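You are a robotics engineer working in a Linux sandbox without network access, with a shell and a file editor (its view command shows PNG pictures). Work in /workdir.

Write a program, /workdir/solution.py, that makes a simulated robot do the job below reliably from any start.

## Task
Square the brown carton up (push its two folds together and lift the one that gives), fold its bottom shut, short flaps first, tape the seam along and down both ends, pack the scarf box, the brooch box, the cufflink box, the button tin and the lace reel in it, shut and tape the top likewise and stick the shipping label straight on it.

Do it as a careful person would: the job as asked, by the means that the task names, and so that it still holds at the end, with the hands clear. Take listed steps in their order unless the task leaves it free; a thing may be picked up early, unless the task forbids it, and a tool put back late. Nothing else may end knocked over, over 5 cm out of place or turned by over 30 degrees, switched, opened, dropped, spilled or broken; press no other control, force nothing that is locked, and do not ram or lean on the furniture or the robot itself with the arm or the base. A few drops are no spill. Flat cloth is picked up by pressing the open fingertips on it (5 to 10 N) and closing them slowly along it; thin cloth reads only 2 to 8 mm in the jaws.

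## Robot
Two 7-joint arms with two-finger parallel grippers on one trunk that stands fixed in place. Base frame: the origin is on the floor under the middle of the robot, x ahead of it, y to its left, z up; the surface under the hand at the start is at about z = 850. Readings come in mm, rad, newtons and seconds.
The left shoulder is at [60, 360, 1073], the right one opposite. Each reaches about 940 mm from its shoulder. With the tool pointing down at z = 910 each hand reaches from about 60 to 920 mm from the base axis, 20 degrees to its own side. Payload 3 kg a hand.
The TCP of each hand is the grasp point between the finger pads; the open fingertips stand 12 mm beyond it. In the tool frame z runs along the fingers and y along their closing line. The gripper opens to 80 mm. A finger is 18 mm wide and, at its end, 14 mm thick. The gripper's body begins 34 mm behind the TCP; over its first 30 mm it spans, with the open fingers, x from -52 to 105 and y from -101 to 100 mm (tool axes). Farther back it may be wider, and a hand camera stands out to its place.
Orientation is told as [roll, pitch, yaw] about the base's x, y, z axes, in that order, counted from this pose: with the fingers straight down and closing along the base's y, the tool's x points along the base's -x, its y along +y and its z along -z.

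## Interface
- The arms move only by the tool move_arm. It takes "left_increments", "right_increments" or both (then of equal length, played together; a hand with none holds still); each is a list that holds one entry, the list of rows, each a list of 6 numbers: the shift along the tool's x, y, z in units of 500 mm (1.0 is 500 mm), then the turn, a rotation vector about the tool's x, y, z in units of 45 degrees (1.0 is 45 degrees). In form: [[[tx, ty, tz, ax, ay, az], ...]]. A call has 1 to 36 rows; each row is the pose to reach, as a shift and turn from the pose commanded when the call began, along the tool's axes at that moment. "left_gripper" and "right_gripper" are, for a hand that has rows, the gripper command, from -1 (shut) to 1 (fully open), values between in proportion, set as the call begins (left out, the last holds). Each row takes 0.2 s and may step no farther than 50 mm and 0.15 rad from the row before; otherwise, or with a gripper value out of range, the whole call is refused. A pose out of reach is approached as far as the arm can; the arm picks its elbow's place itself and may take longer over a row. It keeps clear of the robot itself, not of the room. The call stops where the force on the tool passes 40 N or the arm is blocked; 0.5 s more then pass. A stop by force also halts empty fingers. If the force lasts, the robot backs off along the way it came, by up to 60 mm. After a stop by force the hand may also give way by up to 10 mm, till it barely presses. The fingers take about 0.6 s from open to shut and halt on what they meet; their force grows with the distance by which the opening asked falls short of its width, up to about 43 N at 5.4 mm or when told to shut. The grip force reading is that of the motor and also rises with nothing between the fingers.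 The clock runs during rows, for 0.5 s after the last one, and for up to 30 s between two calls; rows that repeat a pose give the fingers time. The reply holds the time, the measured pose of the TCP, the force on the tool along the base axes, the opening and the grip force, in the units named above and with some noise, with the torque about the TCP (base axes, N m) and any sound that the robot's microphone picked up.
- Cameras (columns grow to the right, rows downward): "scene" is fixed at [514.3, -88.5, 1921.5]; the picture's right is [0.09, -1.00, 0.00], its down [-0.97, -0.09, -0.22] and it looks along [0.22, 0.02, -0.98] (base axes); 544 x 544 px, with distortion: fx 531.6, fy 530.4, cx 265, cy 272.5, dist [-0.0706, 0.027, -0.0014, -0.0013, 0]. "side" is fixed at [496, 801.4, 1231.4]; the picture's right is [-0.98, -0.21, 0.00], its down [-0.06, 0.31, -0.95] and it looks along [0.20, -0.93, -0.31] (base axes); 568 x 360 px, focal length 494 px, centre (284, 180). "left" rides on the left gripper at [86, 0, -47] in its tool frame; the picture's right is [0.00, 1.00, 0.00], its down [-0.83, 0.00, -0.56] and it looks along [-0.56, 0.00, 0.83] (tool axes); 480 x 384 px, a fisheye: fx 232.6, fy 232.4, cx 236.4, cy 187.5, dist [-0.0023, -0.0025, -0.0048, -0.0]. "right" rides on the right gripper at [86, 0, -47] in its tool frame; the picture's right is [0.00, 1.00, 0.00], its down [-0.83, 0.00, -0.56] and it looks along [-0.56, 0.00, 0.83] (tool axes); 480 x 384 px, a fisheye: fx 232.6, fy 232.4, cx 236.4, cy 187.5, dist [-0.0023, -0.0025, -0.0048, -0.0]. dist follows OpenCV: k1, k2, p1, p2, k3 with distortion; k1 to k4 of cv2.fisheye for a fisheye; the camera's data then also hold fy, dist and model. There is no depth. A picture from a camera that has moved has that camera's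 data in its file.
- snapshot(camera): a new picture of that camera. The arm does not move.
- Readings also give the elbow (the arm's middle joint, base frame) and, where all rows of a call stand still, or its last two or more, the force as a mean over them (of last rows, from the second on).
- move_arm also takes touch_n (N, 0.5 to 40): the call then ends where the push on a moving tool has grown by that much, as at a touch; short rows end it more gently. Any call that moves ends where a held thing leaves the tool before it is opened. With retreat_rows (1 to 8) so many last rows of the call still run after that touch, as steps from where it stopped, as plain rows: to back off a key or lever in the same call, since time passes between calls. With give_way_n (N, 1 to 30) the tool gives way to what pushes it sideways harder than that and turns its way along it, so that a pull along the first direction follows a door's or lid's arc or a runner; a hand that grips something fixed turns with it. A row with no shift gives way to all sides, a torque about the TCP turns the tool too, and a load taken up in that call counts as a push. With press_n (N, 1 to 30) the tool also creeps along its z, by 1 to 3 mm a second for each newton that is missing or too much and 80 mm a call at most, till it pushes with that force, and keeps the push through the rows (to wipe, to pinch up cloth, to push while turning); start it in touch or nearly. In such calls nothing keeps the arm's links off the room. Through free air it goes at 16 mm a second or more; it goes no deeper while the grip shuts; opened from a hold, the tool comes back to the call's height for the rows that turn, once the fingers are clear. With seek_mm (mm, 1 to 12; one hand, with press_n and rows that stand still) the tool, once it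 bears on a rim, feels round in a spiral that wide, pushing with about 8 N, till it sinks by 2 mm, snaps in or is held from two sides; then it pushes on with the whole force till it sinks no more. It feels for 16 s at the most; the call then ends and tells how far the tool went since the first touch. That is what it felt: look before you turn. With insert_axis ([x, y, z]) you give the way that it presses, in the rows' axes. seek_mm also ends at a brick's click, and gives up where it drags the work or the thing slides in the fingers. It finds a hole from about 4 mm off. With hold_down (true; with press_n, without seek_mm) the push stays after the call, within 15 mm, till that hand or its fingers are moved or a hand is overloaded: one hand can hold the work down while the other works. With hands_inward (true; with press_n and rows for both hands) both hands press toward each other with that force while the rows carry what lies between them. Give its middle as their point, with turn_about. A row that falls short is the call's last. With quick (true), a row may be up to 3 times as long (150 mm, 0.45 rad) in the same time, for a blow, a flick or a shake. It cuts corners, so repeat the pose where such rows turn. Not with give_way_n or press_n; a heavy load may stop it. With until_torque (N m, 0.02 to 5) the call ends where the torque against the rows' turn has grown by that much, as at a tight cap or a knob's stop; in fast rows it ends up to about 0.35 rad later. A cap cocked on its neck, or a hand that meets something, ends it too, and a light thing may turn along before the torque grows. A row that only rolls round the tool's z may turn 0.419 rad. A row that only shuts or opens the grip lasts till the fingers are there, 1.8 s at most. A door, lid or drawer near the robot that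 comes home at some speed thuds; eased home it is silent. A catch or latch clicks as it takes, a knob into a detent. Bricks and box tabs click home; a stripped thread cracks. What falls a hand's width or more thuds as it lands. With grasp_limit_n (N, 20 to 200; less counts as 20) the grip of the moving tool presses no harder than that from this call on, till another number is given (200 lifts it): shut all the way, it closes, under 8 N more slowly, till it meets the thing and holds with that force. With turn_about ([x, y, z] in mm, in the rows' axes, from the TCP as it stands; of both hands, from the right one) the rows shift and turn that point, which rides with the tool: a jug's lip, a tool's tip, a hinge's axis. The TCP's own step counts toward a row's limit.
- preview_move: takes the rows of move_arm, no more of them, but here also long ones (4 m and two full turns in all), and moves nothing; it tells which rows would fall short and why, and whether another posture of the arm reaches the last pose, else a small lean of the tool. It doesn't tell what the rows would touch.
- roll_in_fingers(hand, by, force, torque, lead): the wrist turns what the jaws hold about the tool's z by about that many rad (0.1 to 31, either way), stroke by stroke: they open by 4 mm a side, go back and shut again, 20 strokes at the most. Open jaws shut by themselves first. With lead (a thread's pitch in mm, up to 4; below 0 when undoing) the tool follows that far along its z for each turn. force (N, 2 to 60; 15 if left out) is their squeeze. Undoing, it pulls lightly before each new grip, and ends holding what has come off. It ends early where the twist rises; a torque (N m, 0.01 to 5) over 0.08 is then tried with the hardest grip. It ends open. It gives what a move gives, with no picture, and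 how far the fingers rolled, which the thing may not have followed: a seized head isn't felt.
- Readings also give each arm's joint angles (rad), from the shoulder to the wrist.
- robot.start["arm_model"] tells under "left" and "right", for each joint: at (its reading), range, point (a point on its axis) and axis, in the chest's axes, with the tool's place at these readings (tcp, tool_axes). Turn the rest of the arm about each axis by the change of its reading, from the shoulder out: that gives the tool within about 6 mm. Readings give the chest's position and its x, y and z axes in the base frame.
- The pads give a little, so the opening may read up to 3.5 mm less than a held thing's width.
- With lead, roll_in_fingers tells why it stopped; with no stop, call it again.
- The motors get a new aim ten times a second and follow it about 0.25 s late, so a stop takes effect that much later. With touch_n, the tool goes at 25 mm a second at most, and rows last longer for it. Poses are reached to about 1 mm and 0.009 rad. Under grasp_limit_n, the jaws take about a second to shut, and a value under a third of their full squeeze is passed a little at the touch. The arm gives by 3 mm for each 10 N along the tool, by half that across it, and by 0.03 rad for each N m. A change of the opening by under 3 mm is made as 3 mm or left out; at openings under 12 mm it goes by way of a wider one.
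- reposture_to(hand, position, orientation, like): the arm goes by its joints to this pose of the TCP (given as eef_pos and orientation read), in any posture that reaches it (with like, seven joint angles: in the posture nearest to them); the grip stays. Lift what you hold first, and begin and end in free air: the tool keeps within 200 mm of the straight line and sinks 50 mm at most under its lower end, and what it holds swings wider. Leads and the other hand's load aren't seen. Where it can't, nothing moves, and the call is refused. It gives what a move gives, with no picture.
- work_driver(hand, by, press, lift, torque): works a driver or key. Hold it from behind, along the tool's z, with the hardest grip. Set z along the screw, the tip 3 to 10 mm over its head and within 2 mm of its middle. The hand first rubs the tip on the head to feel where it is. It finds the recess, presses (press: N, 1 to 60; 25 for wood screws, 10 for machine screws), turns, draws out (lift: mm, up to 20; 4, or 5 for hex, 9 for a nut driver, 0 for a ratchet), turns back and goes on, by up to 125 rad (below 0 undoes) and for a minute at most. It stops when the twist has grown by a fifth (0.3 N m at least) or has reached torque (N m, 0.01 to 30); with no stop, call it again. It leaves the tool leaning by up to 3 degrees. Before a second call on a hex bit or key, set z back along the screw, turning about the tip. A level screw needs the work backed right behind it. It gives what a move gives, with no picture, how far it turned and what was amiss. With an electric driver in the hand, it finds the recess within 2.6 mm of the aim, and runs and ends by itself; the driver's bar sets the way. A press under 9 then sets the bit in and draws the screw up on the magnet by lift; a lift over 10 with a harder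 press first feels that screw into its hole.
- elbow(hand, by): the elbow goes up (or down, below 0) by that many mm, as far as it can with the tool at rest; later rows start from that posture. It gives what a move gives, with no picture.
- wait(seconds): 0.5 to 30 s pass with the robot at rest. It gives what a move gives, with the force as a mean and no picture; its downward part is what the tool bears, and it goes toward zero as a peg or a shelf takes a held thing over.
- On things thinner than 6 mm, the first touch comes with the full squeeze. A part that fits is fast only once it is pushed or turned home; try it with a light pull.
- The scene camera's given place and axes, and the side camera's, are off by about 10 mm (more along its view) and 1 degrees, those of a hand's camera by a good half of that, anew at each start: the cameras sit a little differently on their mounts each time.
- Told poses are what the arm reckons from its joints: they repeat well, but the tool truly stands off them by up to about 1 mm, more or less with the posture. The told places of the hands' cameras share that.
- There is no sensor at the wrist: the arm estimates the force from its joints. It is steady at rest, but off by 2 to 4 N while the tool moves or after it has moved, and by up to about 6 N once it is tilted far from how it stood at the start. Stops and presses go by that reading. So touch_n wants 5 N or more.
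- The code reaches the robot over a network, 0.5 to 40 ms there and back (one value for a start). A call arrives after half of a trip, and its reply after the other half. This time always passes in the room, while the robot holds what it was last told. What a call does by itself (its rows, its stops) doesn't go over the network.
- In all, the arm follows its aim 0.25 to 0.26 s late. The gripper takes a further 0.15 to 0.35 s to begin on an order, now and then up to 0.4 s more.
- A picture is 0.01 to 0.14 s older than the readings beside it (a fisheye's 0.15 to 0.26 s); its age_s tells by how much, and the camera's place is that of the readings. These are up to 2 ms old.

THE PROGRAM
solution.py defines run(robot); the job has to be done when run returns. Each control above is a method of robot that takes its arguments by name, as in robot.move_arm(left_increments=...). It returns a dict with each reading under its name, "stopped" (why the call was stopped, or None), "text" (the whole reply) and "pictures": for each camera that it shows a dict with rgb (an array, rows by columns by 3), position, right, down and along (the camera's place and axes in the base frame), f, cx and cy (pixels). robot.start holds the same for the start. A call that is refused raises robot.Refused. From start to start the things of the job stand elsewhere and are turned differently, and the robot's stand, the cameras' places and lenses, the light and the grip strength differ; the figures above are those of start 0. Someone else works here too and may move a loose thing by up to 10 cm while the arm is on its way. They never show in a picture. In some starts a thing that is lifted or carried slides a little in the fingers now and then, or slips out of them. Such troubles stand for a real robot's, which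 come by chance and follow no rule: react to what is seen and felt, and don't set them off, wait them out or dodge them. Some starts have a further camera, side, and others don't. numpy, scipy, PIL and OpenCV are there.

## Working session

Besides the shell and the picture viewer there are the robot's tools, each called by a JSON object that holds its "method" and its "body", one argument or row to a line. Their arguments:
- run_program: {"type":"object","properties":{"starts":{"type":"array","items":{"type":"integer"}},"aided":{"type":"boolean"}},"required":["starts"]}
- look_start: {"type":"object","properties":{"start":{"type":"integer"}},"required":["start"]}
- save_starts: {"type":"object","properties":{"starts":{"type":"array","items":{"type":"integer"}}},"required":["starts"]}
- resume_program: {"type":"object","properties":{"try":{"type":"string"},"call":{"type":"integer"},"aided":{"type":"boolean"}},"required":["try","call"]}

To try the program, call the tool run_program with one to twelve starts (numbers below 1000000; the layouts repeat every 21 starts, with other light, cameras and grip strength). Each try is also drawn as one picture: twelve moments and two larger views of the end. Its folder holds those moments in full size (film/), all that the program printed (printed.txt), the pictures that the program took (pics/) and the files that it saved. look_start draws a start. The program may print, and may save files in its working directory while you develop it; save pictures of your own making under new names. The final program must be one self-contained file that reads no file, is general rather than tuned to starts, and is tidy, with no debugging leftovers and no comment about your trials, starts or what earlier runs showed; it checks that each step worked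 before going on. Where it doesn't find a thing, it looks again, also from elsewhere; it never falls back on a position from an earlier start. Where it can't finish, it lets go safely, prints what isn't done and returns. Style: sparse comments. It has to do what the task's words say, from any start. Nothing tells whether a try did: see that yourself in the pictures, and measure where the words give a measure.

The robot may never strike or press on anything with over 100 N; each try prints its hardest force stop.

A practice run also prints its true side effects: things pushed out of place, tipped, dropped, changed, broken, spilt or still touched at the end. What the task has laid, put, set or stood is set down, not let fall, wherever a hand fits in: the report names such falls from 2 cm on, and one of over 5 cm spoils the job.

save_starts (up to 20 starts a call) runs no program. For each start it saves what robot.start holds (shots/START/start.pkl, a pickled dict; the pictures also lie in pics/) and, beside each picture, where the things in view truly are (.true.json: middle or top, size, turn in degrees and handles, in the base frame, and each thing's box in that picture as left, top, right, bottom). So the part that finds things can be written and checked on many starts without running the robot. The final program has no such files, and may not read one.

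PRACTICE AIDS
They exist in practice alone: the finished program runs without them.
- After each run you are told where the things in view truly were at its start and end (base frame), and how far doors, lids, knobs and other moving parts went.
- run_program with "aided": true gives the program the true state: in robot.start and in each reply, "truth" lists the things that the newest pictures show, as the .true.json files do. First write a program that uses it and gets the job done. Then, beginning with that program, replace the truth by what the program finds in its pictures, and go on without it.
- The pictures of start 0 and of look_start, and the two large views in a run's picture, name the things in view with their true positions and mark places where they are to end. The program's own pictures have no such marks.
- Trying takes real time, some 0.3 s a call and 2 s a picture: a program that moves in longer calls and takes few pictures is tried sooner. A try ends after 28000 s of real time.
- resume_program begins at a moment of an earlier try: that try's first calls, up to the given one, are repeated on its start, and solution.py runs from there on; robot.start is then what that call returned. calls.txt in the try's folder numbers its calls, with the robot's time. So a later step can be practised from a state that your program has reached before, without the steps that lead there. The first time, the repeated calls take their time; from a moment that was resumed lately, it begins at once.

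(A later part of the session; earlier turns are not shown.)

```bash
cd /workdir && cat src/r_job.py src/o_pack.py src/p_label.py
```

```text
def survey(A, room):
    """Looks over the table, learns how the hands' cameras sit, and picks the places to work at."""
    targets = vec(720, 170, TABLE), vec(730, -270, TABLE)
    angles = (380, 0, 66), (340, -50, 56), (270, -10, 50), (340, 45, 58), (300, 5, 68)
    for hand, target in zip(HANDS, targets):
        A.ready(hand, viewing(target, *angles[0]))
    pics, blocks = {h: [] for h in HANDS}, []
    for angle in angles:
        A.move(*[viewing(target, *angle) for target in targets], grips={"left": 80, "right": 80}, hold=2)
        blocks.append(A.blocks())
        for hand in HANDS:
            pics[hand].append(A.picture(hand))
    views = {}
    for hand in HANDS:
        A.mount[hand], _ = calibrate(pics[hand], A.at(hand))
        views[hand] = [View(mounted(pic, A.mount[hand]), b) for pic, b in zip(pics[hand], blocks)]
    room.edge, _ = find_edge(views["left"] + views["right"])
    room.mat, _ = find_mat(views["left"])
    room.gun, _ = find_gun(views["right"])
    room.label, _ = find_label(views["right"])
    room.carton, _ = find_flat(views["right"], on_table(720, -50, -90), ((130, 190), 45))
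    room.things = {name: find_thing(views["left"], name, room.mat.mean(0)[:2], 220)[0] for name in THINGS}
    left, right = room.mat[:, 1].min(), room.gun[1, 3] + 64
    room.flat = on_table(np.clip(700, room.edge + 135, room.edge + 155), min(max(-15, right + 345), left - 160), -90)
    room.work = on_table(np.clip(room.edge + 125, 645, 700), np.clip(left - 130, -90, -40), -11)
    print("edge", room.edge, "mat", left, "gun", spot(room.gun), "label", spot(room.label), "carton", spot(room.carton), "flat", spot(room.flat), "work", spot(room.work))


def open_carton(A, room):
    F = room.carton
    for _ in range(3):
        if gap(F, room.flat)[0] < 12 and gap(F, room.flat)[1] < 0.05:
            break
        slide_flat(A, F, room.flat, room.edge)
        F, score = find_flat([A.look("right", viewing(apply(room.flat, 95 * X), 330, 0, 66))], room.flat, (110, 30))
        note("brown carton", F, score)
    square_up(A, F)
    F, shear, score = find_tube([A.look("left")], F)
    F, shear = note_tube(F, shear, score)
    standing = on_table(*room.work[:2, 3], 15)
    stand_up(A, F, shear, standing)
    set_square(A, standing, room.work, shear + 3)


def shut_bottom(A, room):
    room.carton = fold_flaps(A, room.work, RIM_DOWN)


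def tape(A, room, rim):
    room.gun = take_gun(A, room.gun)
    tape_seam(A, room.carton, rim + CARD)
    put_gun(A, room.gun)
    near = apply(room.carton, vec(-60, 0, rim - 20))
    A.ready("left", viewing(near, 420, heading(room.carton) - 20, 50))
    A.look("left", viewing(near, 280, heading(room.carton) - 10, 36), grip=80)
    A.go("left", pose(vec(520, 250, 1170), DOWN))
    room.carton, _ = watch(A, room.carton, rim, (90, 90, 90, 90, 90), (4, 0, 0, 10, 10))


def tape_bottom(A, room):
    tape(A, room, RIM_DOWN)


def turn_up(A, room):
    upright = on_table(*room.work[:2, 3], 0)
    turn_over(A, room.carton, upright)
    room.carton = room.work @ pose(R=rot(Z, -12))
    splay_top(A, upright, room.carton)


def fill(A, room):
    for name in THINGS:
        room.things[name] = pack(A, room.carton, name, room.things[name])


def shut_top(A, room):
    retake_top(A, room.carton, room.work)
    room.carton = fold_flaps(A, room.work, RIM_UP)


def tape_top(A, room):
    tape(A, room, RIM_UP)


def label(A, room):
    take_label(A, room.label)
    stick_label(A, room.carton)
    watch(A, room.carton, RIM_UP, (90, 90, 90, 90, 90), (4, 0, 0, 10, 10))


STEPS = [survey, open_carton, shut_bottom, tape_bottom, turn_up, fill, shut_top, tape_top, label]


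# The hand only fits into the carton's middle, so the things are stacked there:
# size, colour, place across the carton, height of what it rests on, lean of the hand, grip off the middle, gap at release.
THINGS = {
    "scarf box": ((110, 50, 28), (68, 134, 125), -14, 3.5, 29.5, 12, 12),
    "brooch box": ((50, 45, 26), (212, 113, 138), -43, 31.5, 31, -4, 4),
    "cufflink box": ((55, 40, 30), (57, 66, 104), 14, 31.5, 13, 12, 9),
    "button tin": ((52, 52, 30), (212, 166, 54), -43, 57.5, 26, 0, 3),
    "lace reel": ((52, 52, 30), (220, 207, 183), 14, 61.5, 5, 0, 3),
}


def wound(T):
    """How far the left wrist is turned from the middle of its range."""
    return wrap(heading(T) - 120)


def swing(start, goal, count=4):
    """Poses from start to goal whose camera does not pass the end of the wrist's range."""
    yaw = wound(goal) - wound(start)
    unwound = pose(goal[:3, 3], rot(Z, -yaw) @ goal[:3, :3])
    way = [(blend(start, unwound, t), t) for t in np.linspace(0, 1, count + 1)[1:]]
    return [pose(T[:3, 3], rot(Z, yaw * t) @ T[:3, :3]) for T, t in way]


def holding(name):
    """The hand in the frame of a thing, which lies at the middle of its top, x along its length."""
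    size, _, _, _, lean, off, _ = THINGS[name]
    return leaning(vec(off, 0, -16 - 3 * (size[0] == size[1])), -X, lean, -1)


def reach_for(A, name, T):
    """Of the ways to grip a thing, one that the arm reaches well."""
    size = THINGS[name][0]
    turns = range(0, 360, 90 if size[0] == size[1] else 180)
    for roll in (0, 6, 12, 20, 28):
        options = []
        for turn in turns:
            grip = T @ pose(R=rot(Z, turn)) @ holding(name)
            along = T[:3, :3] @ rot(Z, turn) @ X
            grip = turned(grip, grip[:3, 3], along, -roll * np.sign(along[1]))
            q, miss = A.chain["left"].solve(shifted(grip, 40 * Z), (0, 0.6, 0, 1.6, 0, 1.2, math.radians(wound(grip) - 50)), 0.25, held=[0])
            if miss < 1:
                options.append((abs(wound(grip) - 100) - 1500 * min(q[3], 0.85), len(options), grip))
        if options:
            return min(options)[2]
    raise Failed(f"the {name} is out of reach")


def pack(A, B, name, T):
    size, _, y, base, _, _, drop = THINGS[name]
    home = vec(630, 220, B[2, 3] + 225)
    grip = reach_for(A, name, T)
    back, out = pose(home, A.cmd["left"][:3, :3]), pose(home, grip[:3, :3])
    T, score, share = find_thing([A.look("left", [back, *swing(back, out), shifted(grip, 70 * Z)], grip=80)], name, T[:2, 3], 120)
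    note(name, T, score, 0, share)
    grip = reach_for(A, name, T)
    A.go("left", shifted(grip, 45 * Z), grip=size[1] + 22)
    A.go("left", grip, step=15, hold=1)
    A.grip("left", 0, grasp_limit_n=20); chk(A, name, ["left"])
    place = B @ pose(vec(0, y, base + size[2] + drop), rot(Z, -90)) @ holding(name)
    above = shifted(place, (home[2] - place[2, 3]) * Z)
    A.go("left", [shifted(grip, 60 * Z), out, *swing(out, pose(home, place[:3, :3])), above]); keep(A, "left")
    A.go("left", shifted(place, 25 * Z), step=20)
    A.go("left", place, step=6, hold=1); chk(A, "down")
    A.grip("left", size[1] + 14)
    A.go("left", [shifted(place, 30 * Z), above], step=20, hold=2); keep(A, "left")
    return place @ inv(holding(name))


def reaching(pitch):
    """Axes of the right hand with its fingers forward and down, one jaw above the other."""
    return aim(vec(cos(pitch), 0, -sin(pitch)), -Y)


def reach_out(A, high, work):
    """Takes a posture whose wrist bends up and down, since it is nearly straight at the work."""
    A.ready("right", high, A.chain["right"].solve(work, (0, 0.6, 0, 1.6, -1.57, 0.3, 0.3), held=[4])[0])


def take_label(A, L):
    grip = pose(vec(-39, 10, 5) - reaching(40) @ TIP, reaching(40))
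    reach_out(A, shifted(L @ grip, vec(-130, 0, 220)), L @ grip)
    L, score = find_label([A.look("right", shifted(L @ grip, vec(-70, 0, 120)), grip=80)], L[:2, 3], 130)
    note("shipping label", L, score, 90)
    T = L @ grip
    A.go("right", [shifted(T, vec(-70, 0, 120)), shifted(T, vec(-30, 0, 10))], grip=44)
    A.go("right", T, step=10, hold=1)
    A.grip("right", 0); chk(A, "label", ["right"]); keep(A, "right")
    A.go("right", [shifted(T, vec(-10, 0, 20)), shifted(T, vec(-20, 0, 60))], step=6)
    A.go("right", shifted(T, vec(-60, 0, 150)), step=15); keep(A, "right")


def stick_label(A, B):
    L = B @ pose(vec(-5, -27, RIM_UP + 1.6))

    def hold(pitch, z):
        return L @ pose(vec(-19, 10, z) - reaching(pitch) @ vec(0, 0, 32), reaching(pitch))

    def dab(x, z):
        return L @ pose(vec(x, 0, z + 10.5), DOWN)

    reach_out(A, shifted(hold(30, 100), vec(0, -100, 90)), hold(30, 100))
    A.go("right", hold(30, 100), step=25); keep(A, "right")
    A.go("right", [hold(30, 70), hold(32, 45), hold(40, 22)], step=6)
    A.go("right", [hold(50, 3), hold(50, -4), hold(50, 1)], step=3)
    A.grip("right", 14)
    here = A.cmd["right"]
    A.go("right", [shifted(here, -d * here[:3, 2]) for d in (10, 20, 30, 90)], step=10)
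    A.ready("right", dab(-45, 190))
    A.go("right", dab(-45, 30), grip=30)
    for x in (-45, 0, 45):
        A.go("right", [dab(x, 8), dab(x, -4)], step=6, hold=1); chk(A, x, ["right"])
        A.go("right", dab(x, 8))
    A.go("right", dab(0, 100))
```

```bash
cd /workdir && cat src/a_base.py src/b_kin.py src/m_steps.py
```

```text
import functools
import itertools
import math
import types

import cv2
import numpy as np
from scipy.optimize import least_squares
from scipy.spatial.transform import Rotation, Slerp

X, Y, Z = np.eye(3)
DOWN = np.diag([-1.0, 1.0, -1.0])
HANDS = ("left", "right")
CAMERA = np.array([86.0, 0.0, -47.0])
TABLE = 850.0
TIP = np.array([0.0, 0.0, 12.0])

# The carton, in mm. Its creases lie at the inner faces of the card.
LONG, SHORT, CARD, FLAP = 220.0, 150.0, 3.5, 75.0
WALL, SUNK = 101.4, 4.1
RIM_UP, RIM_DOWN = CARD + WALL, FLAP + WALL
END = LONG / 2 + CARD


class Failed(Exception):
    pass


def vec(*a):
    return np.array(a, float)


def unit(v):
    return np.asarray(v, float) / np.linalg.norm(v)


def sin(deg):
    return math.sin(math.radians(deg))


def cos(deg):
    return math.cos(math.radians(deg))


def rot(axis, deg):
    return Rotation.from_rotvec(unit(axis) * math.radians(deg)).as_matrix()


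def rotvec(R):
    return Rotation.from_matrix(R).as_rotvec()


def wrap(deg, period=360.0):
    return (deg + period / 2) % period - period / 2


def pose(p=(0, 0, 0), R=np.eye(3)):
    T = np.eye(4)
    T[:3, :3], T[:3, 3] = R, p
    return T


def inv(T):
    return pose(-T[:3, :3].T @ T[:3, 3], T[:3, :3].T)


def apply(T, pts):
    return np.asarray(pts, float) @ T[:3, :3].T + T[:3, 3]


def shifted(T, d):
    return pose(T[:3, 3] + d, T[:3, :3])


def aim(z, x):
    """Tool axes with the fingers along z and the camera side towards x."""
    z = unit(z)
    x = unit(x - np.dot(x, z) * z)
    return np.column_stack([x, np.cross(z, x), z])


def turned(T, point, axis, deg):
    R = rot(axis, deg)
    return pose(point - R @ point, R) @ T


def blend(A, B, t):
    R = A[:3, :3] @ Rotation.from_rotvec(t * rotvec(A[:3, :3].T @ B[:3, :3])).as_matrix()
    return pose(A[:3, 3] + t * (B[:3, 3] - A[:3, 3]), R)


def gap(A, B):
    return np.linalg.norm(A[:3, 3] - B[:3, 3]), np.linalg.norm(rotvec(A[:3, :3].T @ B[:3, :3]))


class Arms:
    """Moves both hands through poses given in the base frame."""

    def __init__(self, robot):
        self.robot = robot
        self.last = robot.start
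        self.cmd = {h: self.at(h) for h in HANDS}
        self.chain = {h: Chain(robot.start, h) for h in HANDS}
        self.mount = {h: np.zeros(6) for h in HANDS}

    def at(self, hand):
        R = Rotation.from_euler("xyz", self.last[hand + "_orientation"]).as_matrix()
        return pose(self.last[hand + "_eef_pos"], R @ DOWN)

    def force(self, hand):
        return np.array(self.last[hand + "_force"])

    def width(self, hand):
        return self.last[hand + "_grip_width"]

    def joints(self, hand):
        return np.array(self.last[hand + "_joint angles"])

    def sync(self, *hands):
        for h in hands or HANDS:
            self.cmd[h] = self.at(h)

    def play(self, rows, grips=None, **options):
        args = dict(options)
        for h, poses in rows.items():
            back = inv(self.cmd[h])
            steps = [back @ T for T in poses]
            args[h + "_increments"] = [[[*map(float, S[:3, 3] / 500), *map(float, rotvec(S[:3, :3]) / (math.pi / 4))]
                                        for S in steps]]
            if grips and grips.get(h) is not None:
                args[h + "_gripper"] = float(np.clip(grips[h] / 40 - 1, -1, 1))
        self.last = self.robot.move_arm(**args)
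        short = [h for h in rows if h + " hand out of reach" in self.last["text"]]
        for h, poses in rows.items():
            self.cmd[h] = self.at(h) if self.last["stopped"] or h in short else poses[-1]
        if short:
            raise Failed(next(line for line in self.last["text"].split("\n") if "out of reach" in line))
        if self.last["stopped"] and "touch_n" not in options:
            raise Failed(self.last["stopped"])
        return self.last["stopped"]

    def move(self, left=None, right=None, step=40.0, turn=0.13, grips=None, hold=0, **options):
        """Goes through the given poses; returns why it stopped, or None."""
        ways = {h: [w] if isinstance(w, np.ndarray) else list(w)
                for h, w in zip(HANDS, (left, right)) if w is not None}
        count = max(map(len, ways.values()))
        ways = {h: [self.cmd[h]] + w + w[-1:] * (count - len(w)) for h, w in ways.items()}
        rows = {h: [] for h in ways}
        for i in range(count):
            gaps = [gap(w[i], w[i + 1]) for w in ways.values()]
            n = max(1, *(math.ceil(max(d / step, a / turn) - 1e-6) for d, a in gaps))
            for h, w in ways.items():
                rows[h] += [blend(w[i], w[i + 1], (k + 1) / n) for k in range(n)]
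        rows = {h: r + r[-1:] * hold for h, r in rows.items()}
        total = len(next(iter(rows.values())))
        for i in range(0, total, 36):
            stop = self.play({h: r[i:i + 36] for h, r in rows.items()}, grips if i == 0 else None, **options)
            if stop:
                return stop
        return None

    def go(self, hand, way, grip=None, **options):
        return self.move(**{hand: way}, grips={hand: grip}, **options)

    def grip(self, hand, width, **options):
        self.go(hand, self.cmd[hand], grip=width, hold=3, **options)
        return self.width(hand)

    def reposture(self, hand, T, like):
        angles = Rotation.from_matrix(T[:3, :3] @ DOWN).as_euler("xyz")
        self.last = self.robot.reposture_to(hand=hand, position=T[:3, 3].tolist(), orientation=angles.tolist(), like=[float(q) for q in like])
        self.sync(hand)

    def ready(self, hand, T, like=None):
        """Rises clear of the table and takes the pose, by default with the elbow out."""
        if self.cmd[hand][2, 3] < 1150:
            here = self.cmd[hand][:3, 3]
            back = min(0, 620 - here[0])
            self.go(hand, [shifted(self.cmd[hand], vec(back * k, 0, (1160 - here[2]) * h)) for k, h in ((0.3, 0.6), (1, 1))])
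        self.reposture(hand, T, self.chain[hand].elbow_out(T) if like is None else like)

    def set_elbow(self, hand, z):
        self.last = self.robot.elbow(hand=hand, by=float(z - self.last[hand + "_elbow"][2]))

    def picture(self, hand):
        return self.robot.snapshot(camera=hand)["pictures"][hand]

    def blocks(self):
        return [b for h in HANDS for b in hand_blocks(self.at(h), self.width(h))]

    def look(self, hand, way=None, **options):
        if way is not None:
            self.go(hand, way, hold=2, **options)
        return View(mounted(self.picture(hand), self.mount[hand]), self.blocks())


class Chain:
    """Kinematics of one arm in the base frame."""

    def __init__(self, start, hand):
        model = start["arm_model"][hand]
        chest = pose(start["chest position"], np.array(start["chest axes"]).T)
        self.zero = np.array(model["at"])
        self.low, self.high = np.array(model["range"]).T
        self.low[3] = max(self.low[3], 0.47)
        self.points = apply(chest, model["point"])
        self.axes = np.array([chest[:3, :3] @ unit(a) for a in model["axis"]])
        axes = Rotation.from_matrix(np.array(model["tool_axes"]).T).as_matrix()
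        self.tool = chest @ pose(model["tcp"], axes)

    def forward(self, q):
        T, points, axes = np.eye(4), [], []
        for p, a, angle in zip(self.points, self.axes, q - self.zero):
            points.append(apply(T, p))
            axes.append(T[:3, :3] @ a)
            R = cv2.Rodrigues(a * angle)[0]
            T = T @ pose(p - R @ p, R)
        return T @ self.tool, np.array(points), np.array(axes)

    def solve(self, goal, q, margin=0.05, rounds=60, held=()):
        """Joint angles near q for a pose, and how far (mm) they miss it."""
        q = np.array(q, float)
        low, high = self.low + margin, self.high - margin
        for _ in range(rounds):
            T, points, axes = self.forward(q)
            error = np.r_[goal[:3, 3] - T[:3, 3], 300 * cv2.Rodrigues(goal[:3, :3] @ T[:3, :3].T)[0].ravel()]
            miss = np.linalg.norm(error)
            if miss < 0.3:
                break
            J = np.vstack([np.cross(axes, T[:3, 3] - points).T, 300 * axes.T])
            J[:, list(held)] = 0
            for _ in range(2):
                dq = J.T @ np.linalg.solve(J @ J.T + 100 * np.eye(6), error)
                J[:, ((q <= low) & (dq < 0)) | ((q >= high) & (dq > 0))] = 0
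            q = np.clip(q + dq * min(1, 0.3 / (np.abs(dq).max() + 1e-9)), low, high)
        return q, miss

    def elbow_out(self, goal, shoulder=0.0):
        tries = [self.solve(goal, (shoulder, 0.3, 0.3, 1.8, 0, 1.2, roll), held=[0]) for roll in (-0.8, -2.8, 1.2)]
        return min(tries, key=lambda t: round(t[1] / 5))[0]


# With its shoulder turned so far the left elbow stands wide, and the wrist stays bent while it works on the flaps.
WIDE = -0.4


def leaning(point, out, tilt, camera=1, corner=TIP):
    """A hand leaning towards `out`, its camera on that side (1) or opposite (-1), `corner` at the point."""
    R = aim(-Z * cos(tilt) - out * sin(tilt), camera * (out * cos(tilt) - Z * sin(tilt)))
    return pose(point - R @ corner, R)


def slide_flat(A, now, goal, edge):
    """Drags the flat carton to its place, turning it near the table's edge where there is room."""
    hand, middle = pose(vec(100, 0, 22), aim(-Z, -Y)), pose(75 * X)
    free = vec(min(edge + 115, now[0, 3] + 20), (goal @ middle)[1, 3], TABLE)
    way = [pose(free, T[:3, :3]) @ inv(middle) for T in (now, goal)] if gap(now, goal)[1] > 0.15 else []
    A.go("right", [shifted(now @ hand, 50 * Z), shifted(now @ hand, 12 * Z)], grip=80)
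    if not A.go("right", shifted(now @ hand, -14 * Z), step=4, touch_n=6):
        raise Failed("the fingers don't meet the flat carton")
    hand[2, 3] += A.at("right")[2, 3] - (now @ hand)[2, 3] - 3
    A.go("right", [T @ hand for T in (now, *way, goal)], step=8, turn=0.03, hold=1); chk(A, "slid", ["right"])
    A.go("right", shifted(goal @ hand, 60 * Z))


def square_up(A, F):
    o, u = F[:3, 3], F[:3, 0]

    def left(s, h):
        return leaning(o + s * u + h * Z, -u, 7, 1, vec(-9, 0, 12))

    def right(s, h, tilt=20):
        return leaning(o + s * u + h * Z, u, tilt, -1, vec(9, 0, 12))

    A.move([left(-150, 180), left(-122, 70)], [right(250, 180), right(272, 70)], grips={"left": 0, "right": 0})
    A.move(left(-118, 3.3), right(268, 8.2), step=10, hold=1)
    A.move(left(-106, 3.3), right(248, 8.2), step=2, hold=2)
    chk(A, "in")
    A.go("right", [right(98 + 150 * cos(a) + a / 5, 3 + 150 * sin(a)) for a in (6, 12, 20)], step=3)
    chk(A, 20)
    angles = (30, 45, 60, 75, 90, 106)
    lefts = [left(-110 - max(0, 36 - 59 * cos(a) / sin(a)), 12 if a > 70 else 4) for a in angles]
    rights = [right(110 + 146 * cos(a), CARD + 146 * sin(a), min(40, a)) for a in angles]
    A.move(lefts, rights, step=6, turn=0.06, hold=4)
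    chk(A, "top")
    A.move(lefts[:1:-1], rights[:1:-1], step=8)
    A.move([left(-115, 12), left(-135, 40), left(-160, 270)], [right(215, 140, 40), right(250, 170, 40), right(280, 280)], step=15, hold=2)


def stand_up(A, F, shear, B):
    """Takes the lying tube by its upper bottom flap and stands it with that flap on the left."""
    u, v = F[:3, 0], F[:3, 1]
    hinge = apply(F, vec(SHORT * cos(shear), -WALL / 2, 1.5 * CARD + SHORT * sin(shear)))
    T = pose(hinge - 60 * v, aim(v, -u))
    A.go("left", shifted(A.cmd["left"], vec(-120, 0, 30)), grip=76)
    A.reposture("left", shifted(T, 220 * Z - 70 * v), like=[1.6, 0.7, -0.7, 1.9, -1.8, 0.9, 1.1])
    A.go("left", [shifted(T, -70 * v), T], step=25, hold=1)
    A.grip("left", 0)
    chk(A, "grip", ["left"])
    end = B @ pose(vec(0, (SHORT + CARD) / 2, RIM_DOWN + 60), DOWN)
    yaw = math.degrees(rotvec(end[:3, :3] @ (rot(-u, 90) @ T[:3, :3]).T)[2])
    way = [shifted(T, 60 * Z), shifted(T, 120 * Z)]
    for t in np.linspace(0, 1, 9)[1:]:
        R = rot(Z, yaw * t**1.5) @ rot(-u, 90 * min(1, 1.3 * t)) @ T[:3, :3]
        p = T[:3, 3] + t * (end - T)[:3, 3]
        way.append(pose(vec(p[0], p[1], B[2, 3] + np.interp(t, (0, 0.25, 0.7, 1), (270, 330, 310, 265))), R))
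    A.go("left", way + [shifted(end, 15 * Z)], step=25, turn=0.11)
    A.go("left", end, step=6, hold=1)
    chk(A, "down", ["left"])


def on_flap(B, rim, out, angle, radius, along=0.0):
    """Point and normal on the outside of the flap on the side `out` (carton axes), folded inwards by the angle."""
    hinge = out * vec(LONG, SHORT, 0) / 2 + (rim - SUNK * abs(out[0])) * Z + along * np.cross(Z, out)
    normal = out * cos(angle) + Z * sin(angle)
    return apply(B, hinge + radius * (Z * cos(angle) - out * sin(angle)) + CARD * normal), B[:3, :3] @ normal


def pushing(B, rim, out, angle, radius, R, along=0.0):
    """Fingertips with axes R rolling on a flap without slip; the jaws are shut if they close across the crease."""
    across = B[:3, :3] @ out @ R
    k = int(abs(across[1]) > abs(across[0]))
    corner = -(9, 14)[k] * np.sign(on_flap(B, rim, out, angle, 0)[1] @ R[:, k])
    point = on_flap(B, rim, out, angle, radius - corner * np.sign(across[k]), along)[0]
    return pose(point - R @ (TIP + corner * np.eye(3)[k]), R)


def flap_grip(B, rim, side, x, angle, shear=90.0, radius=60.0, pitch=0.0):
    hinge = vec(x, SHORT / 2, rim) + (side < 0) * vec(-SHORT * cos(shear), -SHORT * sin(shear), 0)
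    return B @ turned(pose(hinge + vec(0, side * CARD / 2, radius), rot(Y, -pitch) @ DOWN), hinge, X, side * angle)


def by_flaps(A, rim, xs, plan, **options):
    """Moves both hands on their long flaps through (carton frame, left angle, right angle)."""
    A.move(*zip(*[(flap_grip(T, rim, 1, xs[0], a), flap_grip(T, rim, -1, xs[1], b)) for T, a, b in plan]), step=20, turn=0.1, **options)


def splay_top(A, B, goal):
    xs = 0, -70
    B, _ = take_flaps(A, B, RIM_UP, xs)
    up = shifted(goal, 100 * Z)
    by_flaps(A, RIM_UP, xs, [(B, -15, -15), (shifted(B, 20 * Z), -30, -30), (up, -50, -55), (up, -70, -80), (up, -85, -105)], hold=2)
    chk(A, "splayed")
    by_flaps(A, RIM_UP, xs, [(up, -65, -80), (up, -42, -50), (shifted(goal, 10 * Z), -42, -50), (goal, -42, -50)], hold=1)
    chk(A, "down")
    A.grip("left", 40)
    A.go("left", [flap_grip(goal, RIM_UP, 1, 0, -42, radius=105), shifted(flap_grip(goal, RIM_UP, 1, 0, -30, radius=130), 20 * Z)], step=20)
    chk(A, "let go")


def release(A, hand, B, rim, x):
    side = 1 if hand == "left" else -1
    A.grip(hand, 40)
    A.go(hand, flap_grip(B, rim, side, x - 25, -36, radius=105), step=15)


def take_flaps(A, B, rim, xs, shear=90.0):
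    """Looks at the open carton and takes both long flaps. Returns its frame and shear."""
    for hand, side, x in zip(HANDS, (1, -1), xs):
        T = flap_grip(B, rim, side, x, 0, shear)
        high = pose(vec(*(T[:2, 3] + side * 60 * B[:2, 1] - 80 * B[:2, 0]), TABLE + max(rim + 180, 320)), T[:3, :3])
        A.ready(hand, high, A.chain[hand].elbow_out(high, WIDE if hand == "left" else 0))
    A.move(A.cmd["left"], A.cmd["right"], grips={"left": 80, "right": 80}, hold=2)
    B, shape = see_carton([A.look(h) for h in HANDS], B, rim, (shear, 0, 0, 0, 0), (20, 12, 12, 12, 12), (25, 10))
    grips = [flap_grip(B, rim, side, x, 0, shape[0]) for side, x in zip((1, -1), xs)]
    A.move(*[shifted(T, 45 * Z) for T in grips], grips={"left": 60, "right": 60})
    A.move(*grips, step=15, hold=1)
    A.move(*grips, grips={"left": 0, "right": 0}, hold=3); chk(A, "both")
    return B, shape[0]


def set_square(A, B, goal, shear):
    x = -70
    A.grip("left", 50)
    A.go("left", shifted(A.cmd["left"], 50 * Z))
    overshear(A, *take_flaps(A, B, RIM_DOWN, (0, x), shear), goal, x)


def overshear(A, B, shear, goal, x):
    plan = [(-15, shear)] + [(-30, a) for a in np.linspace(shear, 144, 9)]
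    A.move(*zip(*[(flap_grip(B, RIM_DOWN, 1, 0, f), flap_grip(B, RIM_DOWN, -1, x, f, a)) for f, a in plan]), step=12, turn=0.08, hold=3)
    chk(A, "sheared")
    A.go("right", [flap_grip(B, RIM_DOWN, -1, x, -30, a) for a in (135, 125, 110, 100, 90)], step=12)
    chk(A, "square")
    frames = [shifted(B, 6 * Z), shifted(blend(B, goal, 0.5), 6 * Z), shifted(goal, 6 * Z), goal]
    by_flaps(A, RIM_DOWN, (0, x), [(T, -30, -30) for T in frames] + [(goal, a, a) for a in (-45, -58, -68)], hold=3)
    by_flaps(A, RIM_DOWN, (0, x), [(goal, a, a) for a in (-50, -33)])
    release(A, "right", goal, RIM_DOWN, x)


def see_carton(views, B, rim, shape, play, spread=(12, 6)):
    B, shape, score = find_carton(views, B, rim, shape, play, spread)
    B, shape = note_carton(views, B, rim, shape, score)
    return B, shape


def watch(A, B, rim, shape, play):
    """Looks at the carton from its right side."""
    T = viewing(apply(B, (rim - 10) * Z), 300, heading(B) + 65, 50)
    here = A.cmd["right"]
    return see_carton([A.look("right", [shifted(here, max(0, T[2, 3] - 40 - here[2, 3]) * Z), T], grip=80)], B, rim, shape, play)


def sideways(B, pitch, lean=0.0):
    """Axes of the right hand with its jaws along the seam and its camera to the right."""
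    return B[:3, :3] @ rot(X, -lean) @ aim(vec(sin(pitch), 0, -cos(pitch)), -Y)


# A push on a short flap skews the open tube and turns the flap towards the held wall. So it is pushed close to that wall, whose
# upright flap guides it in, and the finger drifts off the guide. Columns: angle, radius, y, pitch, lean, angle of the guide.
FAR = np.array([(-15, 66, 37, 22, -20, -5), (20, 66, 37, 16, -20, -4), (50, 60, 25, 6, -14, -2), (78, 55, 13, -2, -9, -1),
                (102, 54, 13, -2, -8, -1), (112, 53, 13, -1, -6, -22), (128, 50, 13, 3, -2, -36)])
NEAR = np.array([(-25, 64, 22, 42, -20, -3), (30, 64, 22, 42, -20, -2), (65, 60, 18, 42, -12, 2), (90, 57, 17, 42, -5, 2),
                 (104, 56, 17, 40, -3, 0), (128, 50, 17, 24, 0, -24)])


def corner(B, rim, angle):
    return flap_grip(B, rim, 1, -102, angle, pitch=47)


def fold_short(A, B, rim, out, hold):
    table = FAR if out[0] > 0 else NEAR

    def both(angles):
        rows = [(a, *(np.interp(a, table[:, 0], column) for column in table.T[1:])) for a in angles]
        return ([hold(guide) for *_, guide in rows],
                [pushing(B, rim, out, a, radius, sideways(B, pitch, lean), out[0] * y) for a, radius, y, pitch, lean, _ in rows])

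    (guide,), (first,) = both(table[:1, 0])
    start = shifted(first, (B[2, 3] + rim + 110 - first[2, 3]) * Z)
    A.go("right", [shifted(A.cmd["right"], (start - A.cmd["right"])[2, 3] * Z), shifted(start, -70 * B[:3, 1])], grip=0)
    A.move(guide, [start, first], step=20, turn=0.1)
    for a in ((0, 15), (30,), (45,), (60,), (75,), (85,), (95,), (102,), (112,), (128,)):
        A.move(*both(a), step=5, turn=0.08); chk(A, a[-1])
    A.move(hold(-26), both((112,))[1] + [shifted(both((100,))[1][0], 12 * Z), shifted(both((70,))[1][0], 30 * Z)], step=8)
    chk(A, "off")
    A.go("right", [shifted(A.cmd["right"], 45 * Z), pose(apply(B, vec(20, -130, rim + 120)), sideways(B, 20))])


def regrip(A, way):
    A.grip("left", 40)
    A.go("left", way, step=20); say(A)
    A.grip("left", 0); chk(A, "regrip", ["left"])


def fold_flaps(A, B, rim):
    ahead, side = B[:3, 0], B[:3, 1]

    def top(x, y, z):
        return apply(B, vec(x, y, rim + z))

    def press(x, z, pitch=0):
        return pose(top(x + middle, -60, z + 12), sideways(B, pitch, 5))

    def push(angle, lift=0):
        return shifted(pushing(B, rim, -Y, angle, 55, sideways(B, 0, -45), 40), lift * Z)

    def astride(angle, lift=0):
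        point = on_flap(B, rim, Y, angle, 52, 85)[0] - 23 * side + lift * Z
        return leaning(point, -ahead, 38, corner=vec(9, 0, 12))

    A.go("right", [shifted(A.cmd["right"], 40 * Z), pose(top(20, -150, 130), sideways(B, 20))])
    for out, x, pitch in ((X, -88, 20), (-X, 50, 8)):
        hold = functools.partial(flap_grip, B, rim, 1, x, pitch=pitch)
        regrip(A, hold(-26))
        fold_short(A, B, rim, out, hold)
    A.set_elbow("left", 1160); say(A)
    regrip(A, [flap_grip(B, rim, 1, -96, -26, pitch=22), corner(B, rim, -26)])
    A.go("left", corner(B, rim, -2), turn=0.08)
    seen, _ = watch(A, B, rim, (88, 60, 60, -2, -33), (10, 35, 35, 6, 15))
    middle = (inv(B) @ seen)[0, 3]
    A.go("right", press(-18, 75, 15))
    A.go("right", press(-20, 55, 15))
    A.go("right", [press(-12, 42, 15), press(-3, 27, 15)], step=5); chk(A, "near")
    A.go("right", [press(2, 15, 5), press(2, 8)], step=5); chk(A, "both")
    A.go("right", press(1, -5), step=5); chk(A, "pressed")
    A.go("left", [corner(B, rim, 20), corner(B, rim, 42)], turn=0.08); chk(A, 42); say(A)
    A.go("right", [press(0, 80), pose(top(30, -150, 100), sideways(B, 0, -15)), shifted(push(-50, 40), -35 * side)], step=25)
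    chk(A, "out")
    A.go("right", [shifted(push(-50), -20 * side), push(-50)], step=10); chk(A, -50)
    A.go("right", [push(a) for a in (-30, 0, 25, 50, 75, 93)], step=6, hold=1); chk(A, 93)
    A.go("left", corner(B, rim, 18), turn=0.08)
    A.grip("left", 46)
    A.go("left", astride(14), step=10); chk(A, "astride")
    A.go("left", [astride(a) for a in (30, 50, 75, 94)], step=6, hold=1); chk(A, 94)
    A.go("right", [push(93, 20), shifted(push(93, 110), -100 * side)], step=20); chk(A, "held")
    return watch(A, seen, rim, (90, 90, 90, 90, 90), (4, 0, 0, 10, 10))[0]


def retake_top(A, B, goal):
    T = flap_grip(B, RIM_UP, 1, 0, -37)
    high = shifted(flap_grip(B, RIM_UP, 1, 0, 0), vec(-40, 150, 160))
    A.ready("left", high, A.chain["left"].elbow_out(high, WIDE))
    A.go("left", [flap_grip(B, RIM_UP, 1, 0, -37, radius=130), T], step=25, grip=50)
    A.grip("left", 0, grasp_limit_n=200)
    by_flaps(A, RIM_UP, (0, -70), [(B, -30, -30), (blend(B, goal, 0.5), -30, -20), (goal, -30, -8), (goal, -30, -32)])
    release(A, "right", goal, RIM_UP, -70)
```

```bash
cd /workdir && cat src/dbg.py mk.py build.sh last.sh
```

```text
import pickle, time
np.set_printoptions(precision=1, suppress=True, linewidth=200)
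_n = [0]
_log = open("log.txt", "w", buffering=1)
_print = print


def print(*a):
    _print(*a, file=_log)


def cam_pose(target, dist, az, el, roll=0):
    d = vec(math.cos(math.radians(el))*math.cos(math.radians(az)), math.cos(math.radians(el))*math.sin(math.radians(az)), -math.sin(math.radians(el)))
    c = target - d*dist
    h = vec(math.cos(math.radians(az)), math.sin(math.radians(az)), 0)
    side = rot(d, roll) @ np.cross(Z, h)
    z = rot(side, 34.1) @ d
    R = aim(z, rot(side, 90) @ z)
    return pose(c - R @ vec(86, 0, -47), R)


def keep(A, camera, name=None):
    r = A.robot.snapshot(camera=camera)
    pic = r["pictures"][camera]
    _n[0] += 1
    name = f"p{_n[0]:02d}_{name or camera}"
    A.truth = r.get("truth")
    if A.truth is not None: A.last["truth"] = A.truth
    pickle.dump({"pic": pic, "truth": r.get("truth"), "mount": A.mount.get(camera), "state": {k: v for k, v in A.last.items() if k != "pictures"}}, open(name + ".pkl", "wb"))
    cv2.imwrite(name + ".png", pic["rgb"][:, :, ::-1])
    return pic


Arms.picture = keep
USE_TRUTH = False
FIRST, LAST, STATE = 0, 99, None


def note(name, T, score, dyaw=0, *more):
    t = [t for t in _A.truth or [] if t["name"] == name]
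    e = None
    if t and T is not None:
        e = spot(inv(on_table(*t[0]["centre"][:2], t[0]["yaw"] + dyaw)) @ T); e[2] = wrap(e[2], 180)
    print(f"SEEN p{_n[0]} {name}", None if T is None else spot(T), "err", e, "score %.2f" % score, *["%.2f" % m for m in more])


def true_carton(A, B, rim):
    F, a = true_front(A)
    if F is None: return None
    T = truth(A); C = true_box(A); flipped = C[2, 2] < 0
    yaw = heading(C); back = abs(wrap(yaw - heading(B))) > 90
    shear = a if flipped else 180 - a
    e = "b" if flipped else "t"
    order = ["left", "right"][::-1 if back else 1] + ["front", "back"][::-1 if back != flipped else 1]
    flaps = [T.get(f"c {n} {e}", {}).get("now", np.nan) for n in order]
    M = on_table(*C[:2, 3], yaw + 180 * back) @ pose(vec(75 * cos(shear), 75 * sin(shear) - 75, 0))
    return M, vec(shear, *flaps)


def note_carton(views, B, rim, shape, score):
    t = true_carton(_A, B, rim)
    pickle.dump((len(views), B, rim, shape), open(f"p{_n[0]:02d}.fit", "wb"))
    print(f"SEEN p{_n[0]} carton", spot(B), shape.round().astype(int), "score %.2f" % score, *(["err", spot(inv(t[0]) @ B), (shape - t[1]).round()] if t else []))
    return (t[0], np.where(np.isnan(t[1]), shape, t[1])) if t and USE_TRUTH else (B, shape)


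def note_tube(F, shear, score):
    F0, a = true_front(_A)
    print(f"SEEN p{_n[0]} tube", spot(F), "%.0f score %.2f" % (shear, score), *(["err", spot(inv(flat(_A)) @ F), round(shear - a)] if F0 is not None else []))
    return (flat(_A), a) if F0 is not None and USE_TRUTH else (F, shear)


def main(A):
    room = types.SimpleNamespace()
    if STATE:
        A.mount, room, A.cmd = pickle.loads(STATE)
    for i, step in enumerate(STEPS):
        if FIRST <= i <= LAST:
            pickle.dump((A.mount, room, A.cmd), open(f"state{i}.bin", "wb"))
            print(f"=== {i} {step.__name__} t={A.last['clock']:.1f}")
            step(A, room)
    pickle.dump((A.mount, room, A.cmd), open(f"state{LAST + 1}.bin", "wb"))
    print(f"=== end t={A.last['clock']:.1f}")


def truth(A):
    return {t["name"].replace("brown carton", "c").replace("bottom", "b").replace("top", "t").replace(" flap", ""): t for t in (A.last.get("truth") or [])}


def tell(A, tag="", hands=HANDS):
    s = f"[{tag}] t={A.last['clock']:.1f}" + (f" STOP={A.last['stopped'][11:70]}" if A.last['stopped'] else "")
    for h in hands:
        d = A.at(h)[:3, 3] - A.cmd[h][:3, 3]
        s += f" | {h[0]} {A.at(h)[:3, 3].round().astype(int)} e{np.linalg.norm(d):.1f}/{gap(A.at(h), A.cmd[h])[1]:.2f} F{A.force(h)} w{A.width(h):.1f}"
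    for line in A.last["text"].split("\n"):
        if not line.startswith(("stops so far", "clock", "left_", "right_", "chest", "right joints", "left joints", "stopped")): s += " // " + line
    print(s)


def say(A):
    print(A.joints("left"), A.joints("right"))


def gun_truth(A):
    H = HANDLE @ inv(A.at("right"))
    for t in A.last.get("truth") or []:
        if "tape" in t["name"]: print("    gun", t["centre"], t["yaw"], t["tilt"], "in hand", apply(H, t["centre"]), apply(H, t["handles"][0]), "grip", A.last["right_grasp_force"])


def true_front(A):
    """Front wall frame (u, v, w) and shear angle."""
    T = truth(A)
    W = [v["now"] if "back" not in k else 180 - v["now"] for k, v in T.items() if k.endswith("wall") and "now" in v]
    a = W[0] if W else 90.0
    e = vec(math.cos(math.radians(a)), 0, math.sin(math.radians(a))); n = vec(e[2], 0, -e[0]); h = vec(0, 0, 1.75)
    M, P = [], []
    def add(k, f, m):
        if k in T and f in T[k]: M.append(m); P.append(T[k][f])
    add("c", "centre", vec(0, 0, 0)); add("c inside", "top", vec(0, -44, 76.75))
    add("c right wall", "pivot", 110*X + h); add("c back wall", "pivot", 110*X + h + 150*e); add("c left wall", "pivot", -110*X + h + 150*e)
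    for s, k in ((1, "t"), (-1, "b")):
        add("c front " + k, "pivot", s*50.7*Y); add("c back " + k, "pivot", s*50.7*Y + 2*h + 150*e)
        add("c right " + k, "pivot", s*46.6*Y + 110*X + h + 75*e + 1.75*n); add("c left " + k, "pivot", s*46.6*Y - 110*X + h + 75*e - 1.75*n)
    if len(M) < 3: return None, a
    M, P = np.array(M), np.array(P, float)
    R = Rotation.align_vectors(P - P.mean(0), M - M.mean(0))[0].as_matrix()
    return pose(P.mean(0) - R @ M.mean(0), R), a


def true_box(A):
    F, a = true_front(A)
    if F is None: return None
    return pose(apply(F, vec(75*math.cos(math.radians(a)), 0, 1.75 + 75*math.sin(math.radians(a)))), F[:3, :3] @ np.column_stack([X, -Z, Y]))


def tt(A, tag=""):
    T = truth(A); B = true_box(A)
    s = f"      {tag} wall={true_front(A)[1]:.0f}"
    for e in "bt":
        s += f" {e}[" + " ".join(f"{n[0].upper()}{T[f'c {n} {e}']['now']:.0f}" if f"c {n} {e}" in T else "-" for n in ("left", "right", "front", "back")) + "]"
    if B is not None: s += f" at {B[:3,3]} yaw {math.degrees(math.atan2(B[1,0],B[0,0])):.1f} v{(B[:3,2]*100).round().astype(int)}"
    print(s)


def see(A, cam="scene"):
    keep(A, cam); A.last = A.robot.wait(seconds=0.5); tt(A, "see")


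def box(A):
    T = true_box(A)
    yaw = wrap(math.degrees(math.atan2(T[1, 0], T[0, 0])), 180)
    return pose(vec(*T[:2, 3], 850), rot(Z, yaw))


def flat(A):
    F0 = true_front(A)[0]
    return pose(vec(*F0[:2, 3], 850), rot(Z, math.degrees(math.atan2(F0[1, 0], F0[0, 0]))))


def run(robot):
    if "arm_model" not in robot.start:
        robot.start["arm_model"] = MODEL
    global _A
    A = _A = Arms(robot)
    try:
        main(A)
    except (Failed, robot.Refused) as e:
        import traceback
        print("FAILED", [f"{f.name}:{f.lineno}" for f in traceback.extract_tb(e.__traceback__)][1:-1], str(e)[:400])
        tell(A, "fail"); print(A.joints("left"), A.joints("right"))
        see(A)


def chk(A, tag, hands=HANDS):
    tell(A, tag, hands); tt(A)
    if A.last["stopped"]: raise Failed("stop")


def rl(A, B, top, tag):
    p = roller_at(A, B) - vec(0, 0, top)
    b = true_box(A)
    b = np.zeros((4, 4)) if b is None else inv(B) @ b
    print(tag, "roller", p, "F", A.force("right") @ B[:3, :3], "L", A.force("left") @ B[:3, :3], "box", b[:3, 3], [l for l in A.last["text"].split("\n") if "heard" in l or "leant" in l])
    if A.last["stopped"]: raise Failed("stop")
"""mk.py RUN STEP LAST [exp files]: builds a solution that goes on at that step of the run, and tells the call."""
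import sys,re,subprocess,glob
run,first,last=sys.argv[1],int(sys.argv[2]),int(sys.argv[3])
d=glob.glob(f'/workdir/runs/{run}*')[0]
open('/tmp/state.py','w').write(f"\nFIRST, LAST, STATE = {first}, {last}, {open(f'{d}/state{first}.bin','rb').read()!r}\n")
subprocess.run(['/workdir/build.sh','/tmp/state.py']+sys.argv[4:])
m=re.search(rf'=== ({first} \w+|end) t=([\d.]+)',open(d+'/log.txt').read())
calls=[l.split() for l in open(d+'/calls.txt') if l[0].isdigit()]
print(d.split('/')[-1],'t',m.group(2),[c for c in calls if abs(float(c[1])-float(m.group(2)))<0.11])
#!/bin/bash
cd /workdir; cat src/[a-z]_*.py src/dbg.py src/z_model.txt "$@" > solution.py; python3 -m py_compile solution.py
#!/bin/bash
# prints the newest run's log, each truth line joined to the line before
d=$(ls -d /workdir/runs/* | tail -1); echo $d
python3 - "$d/log.txt" "${1:-200}" <<'P'
import sys,re
out=[]
for l in open(sys.argv[1]):
    l=l.rstrip()
    l=re.sub(r'\[ +','[',re.sub(r' +',' ',l)) if not l.startswith('      ') else '\0'+re.sub(r'\[ +','[',re.sub(r' +',' ',l)).replace(' v[0 0 100]','').replace(' v[0 0 -100]','').replace(' b[- - - -]','').replace(' t[- - - -]','')
    if l[0:1]=='\0' and out: out[-1]+=' ::'+l[1:]
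    else: out.append(l.strip('\0'))
for l in out: print(l[:int(sys.argv[2])])
P
```

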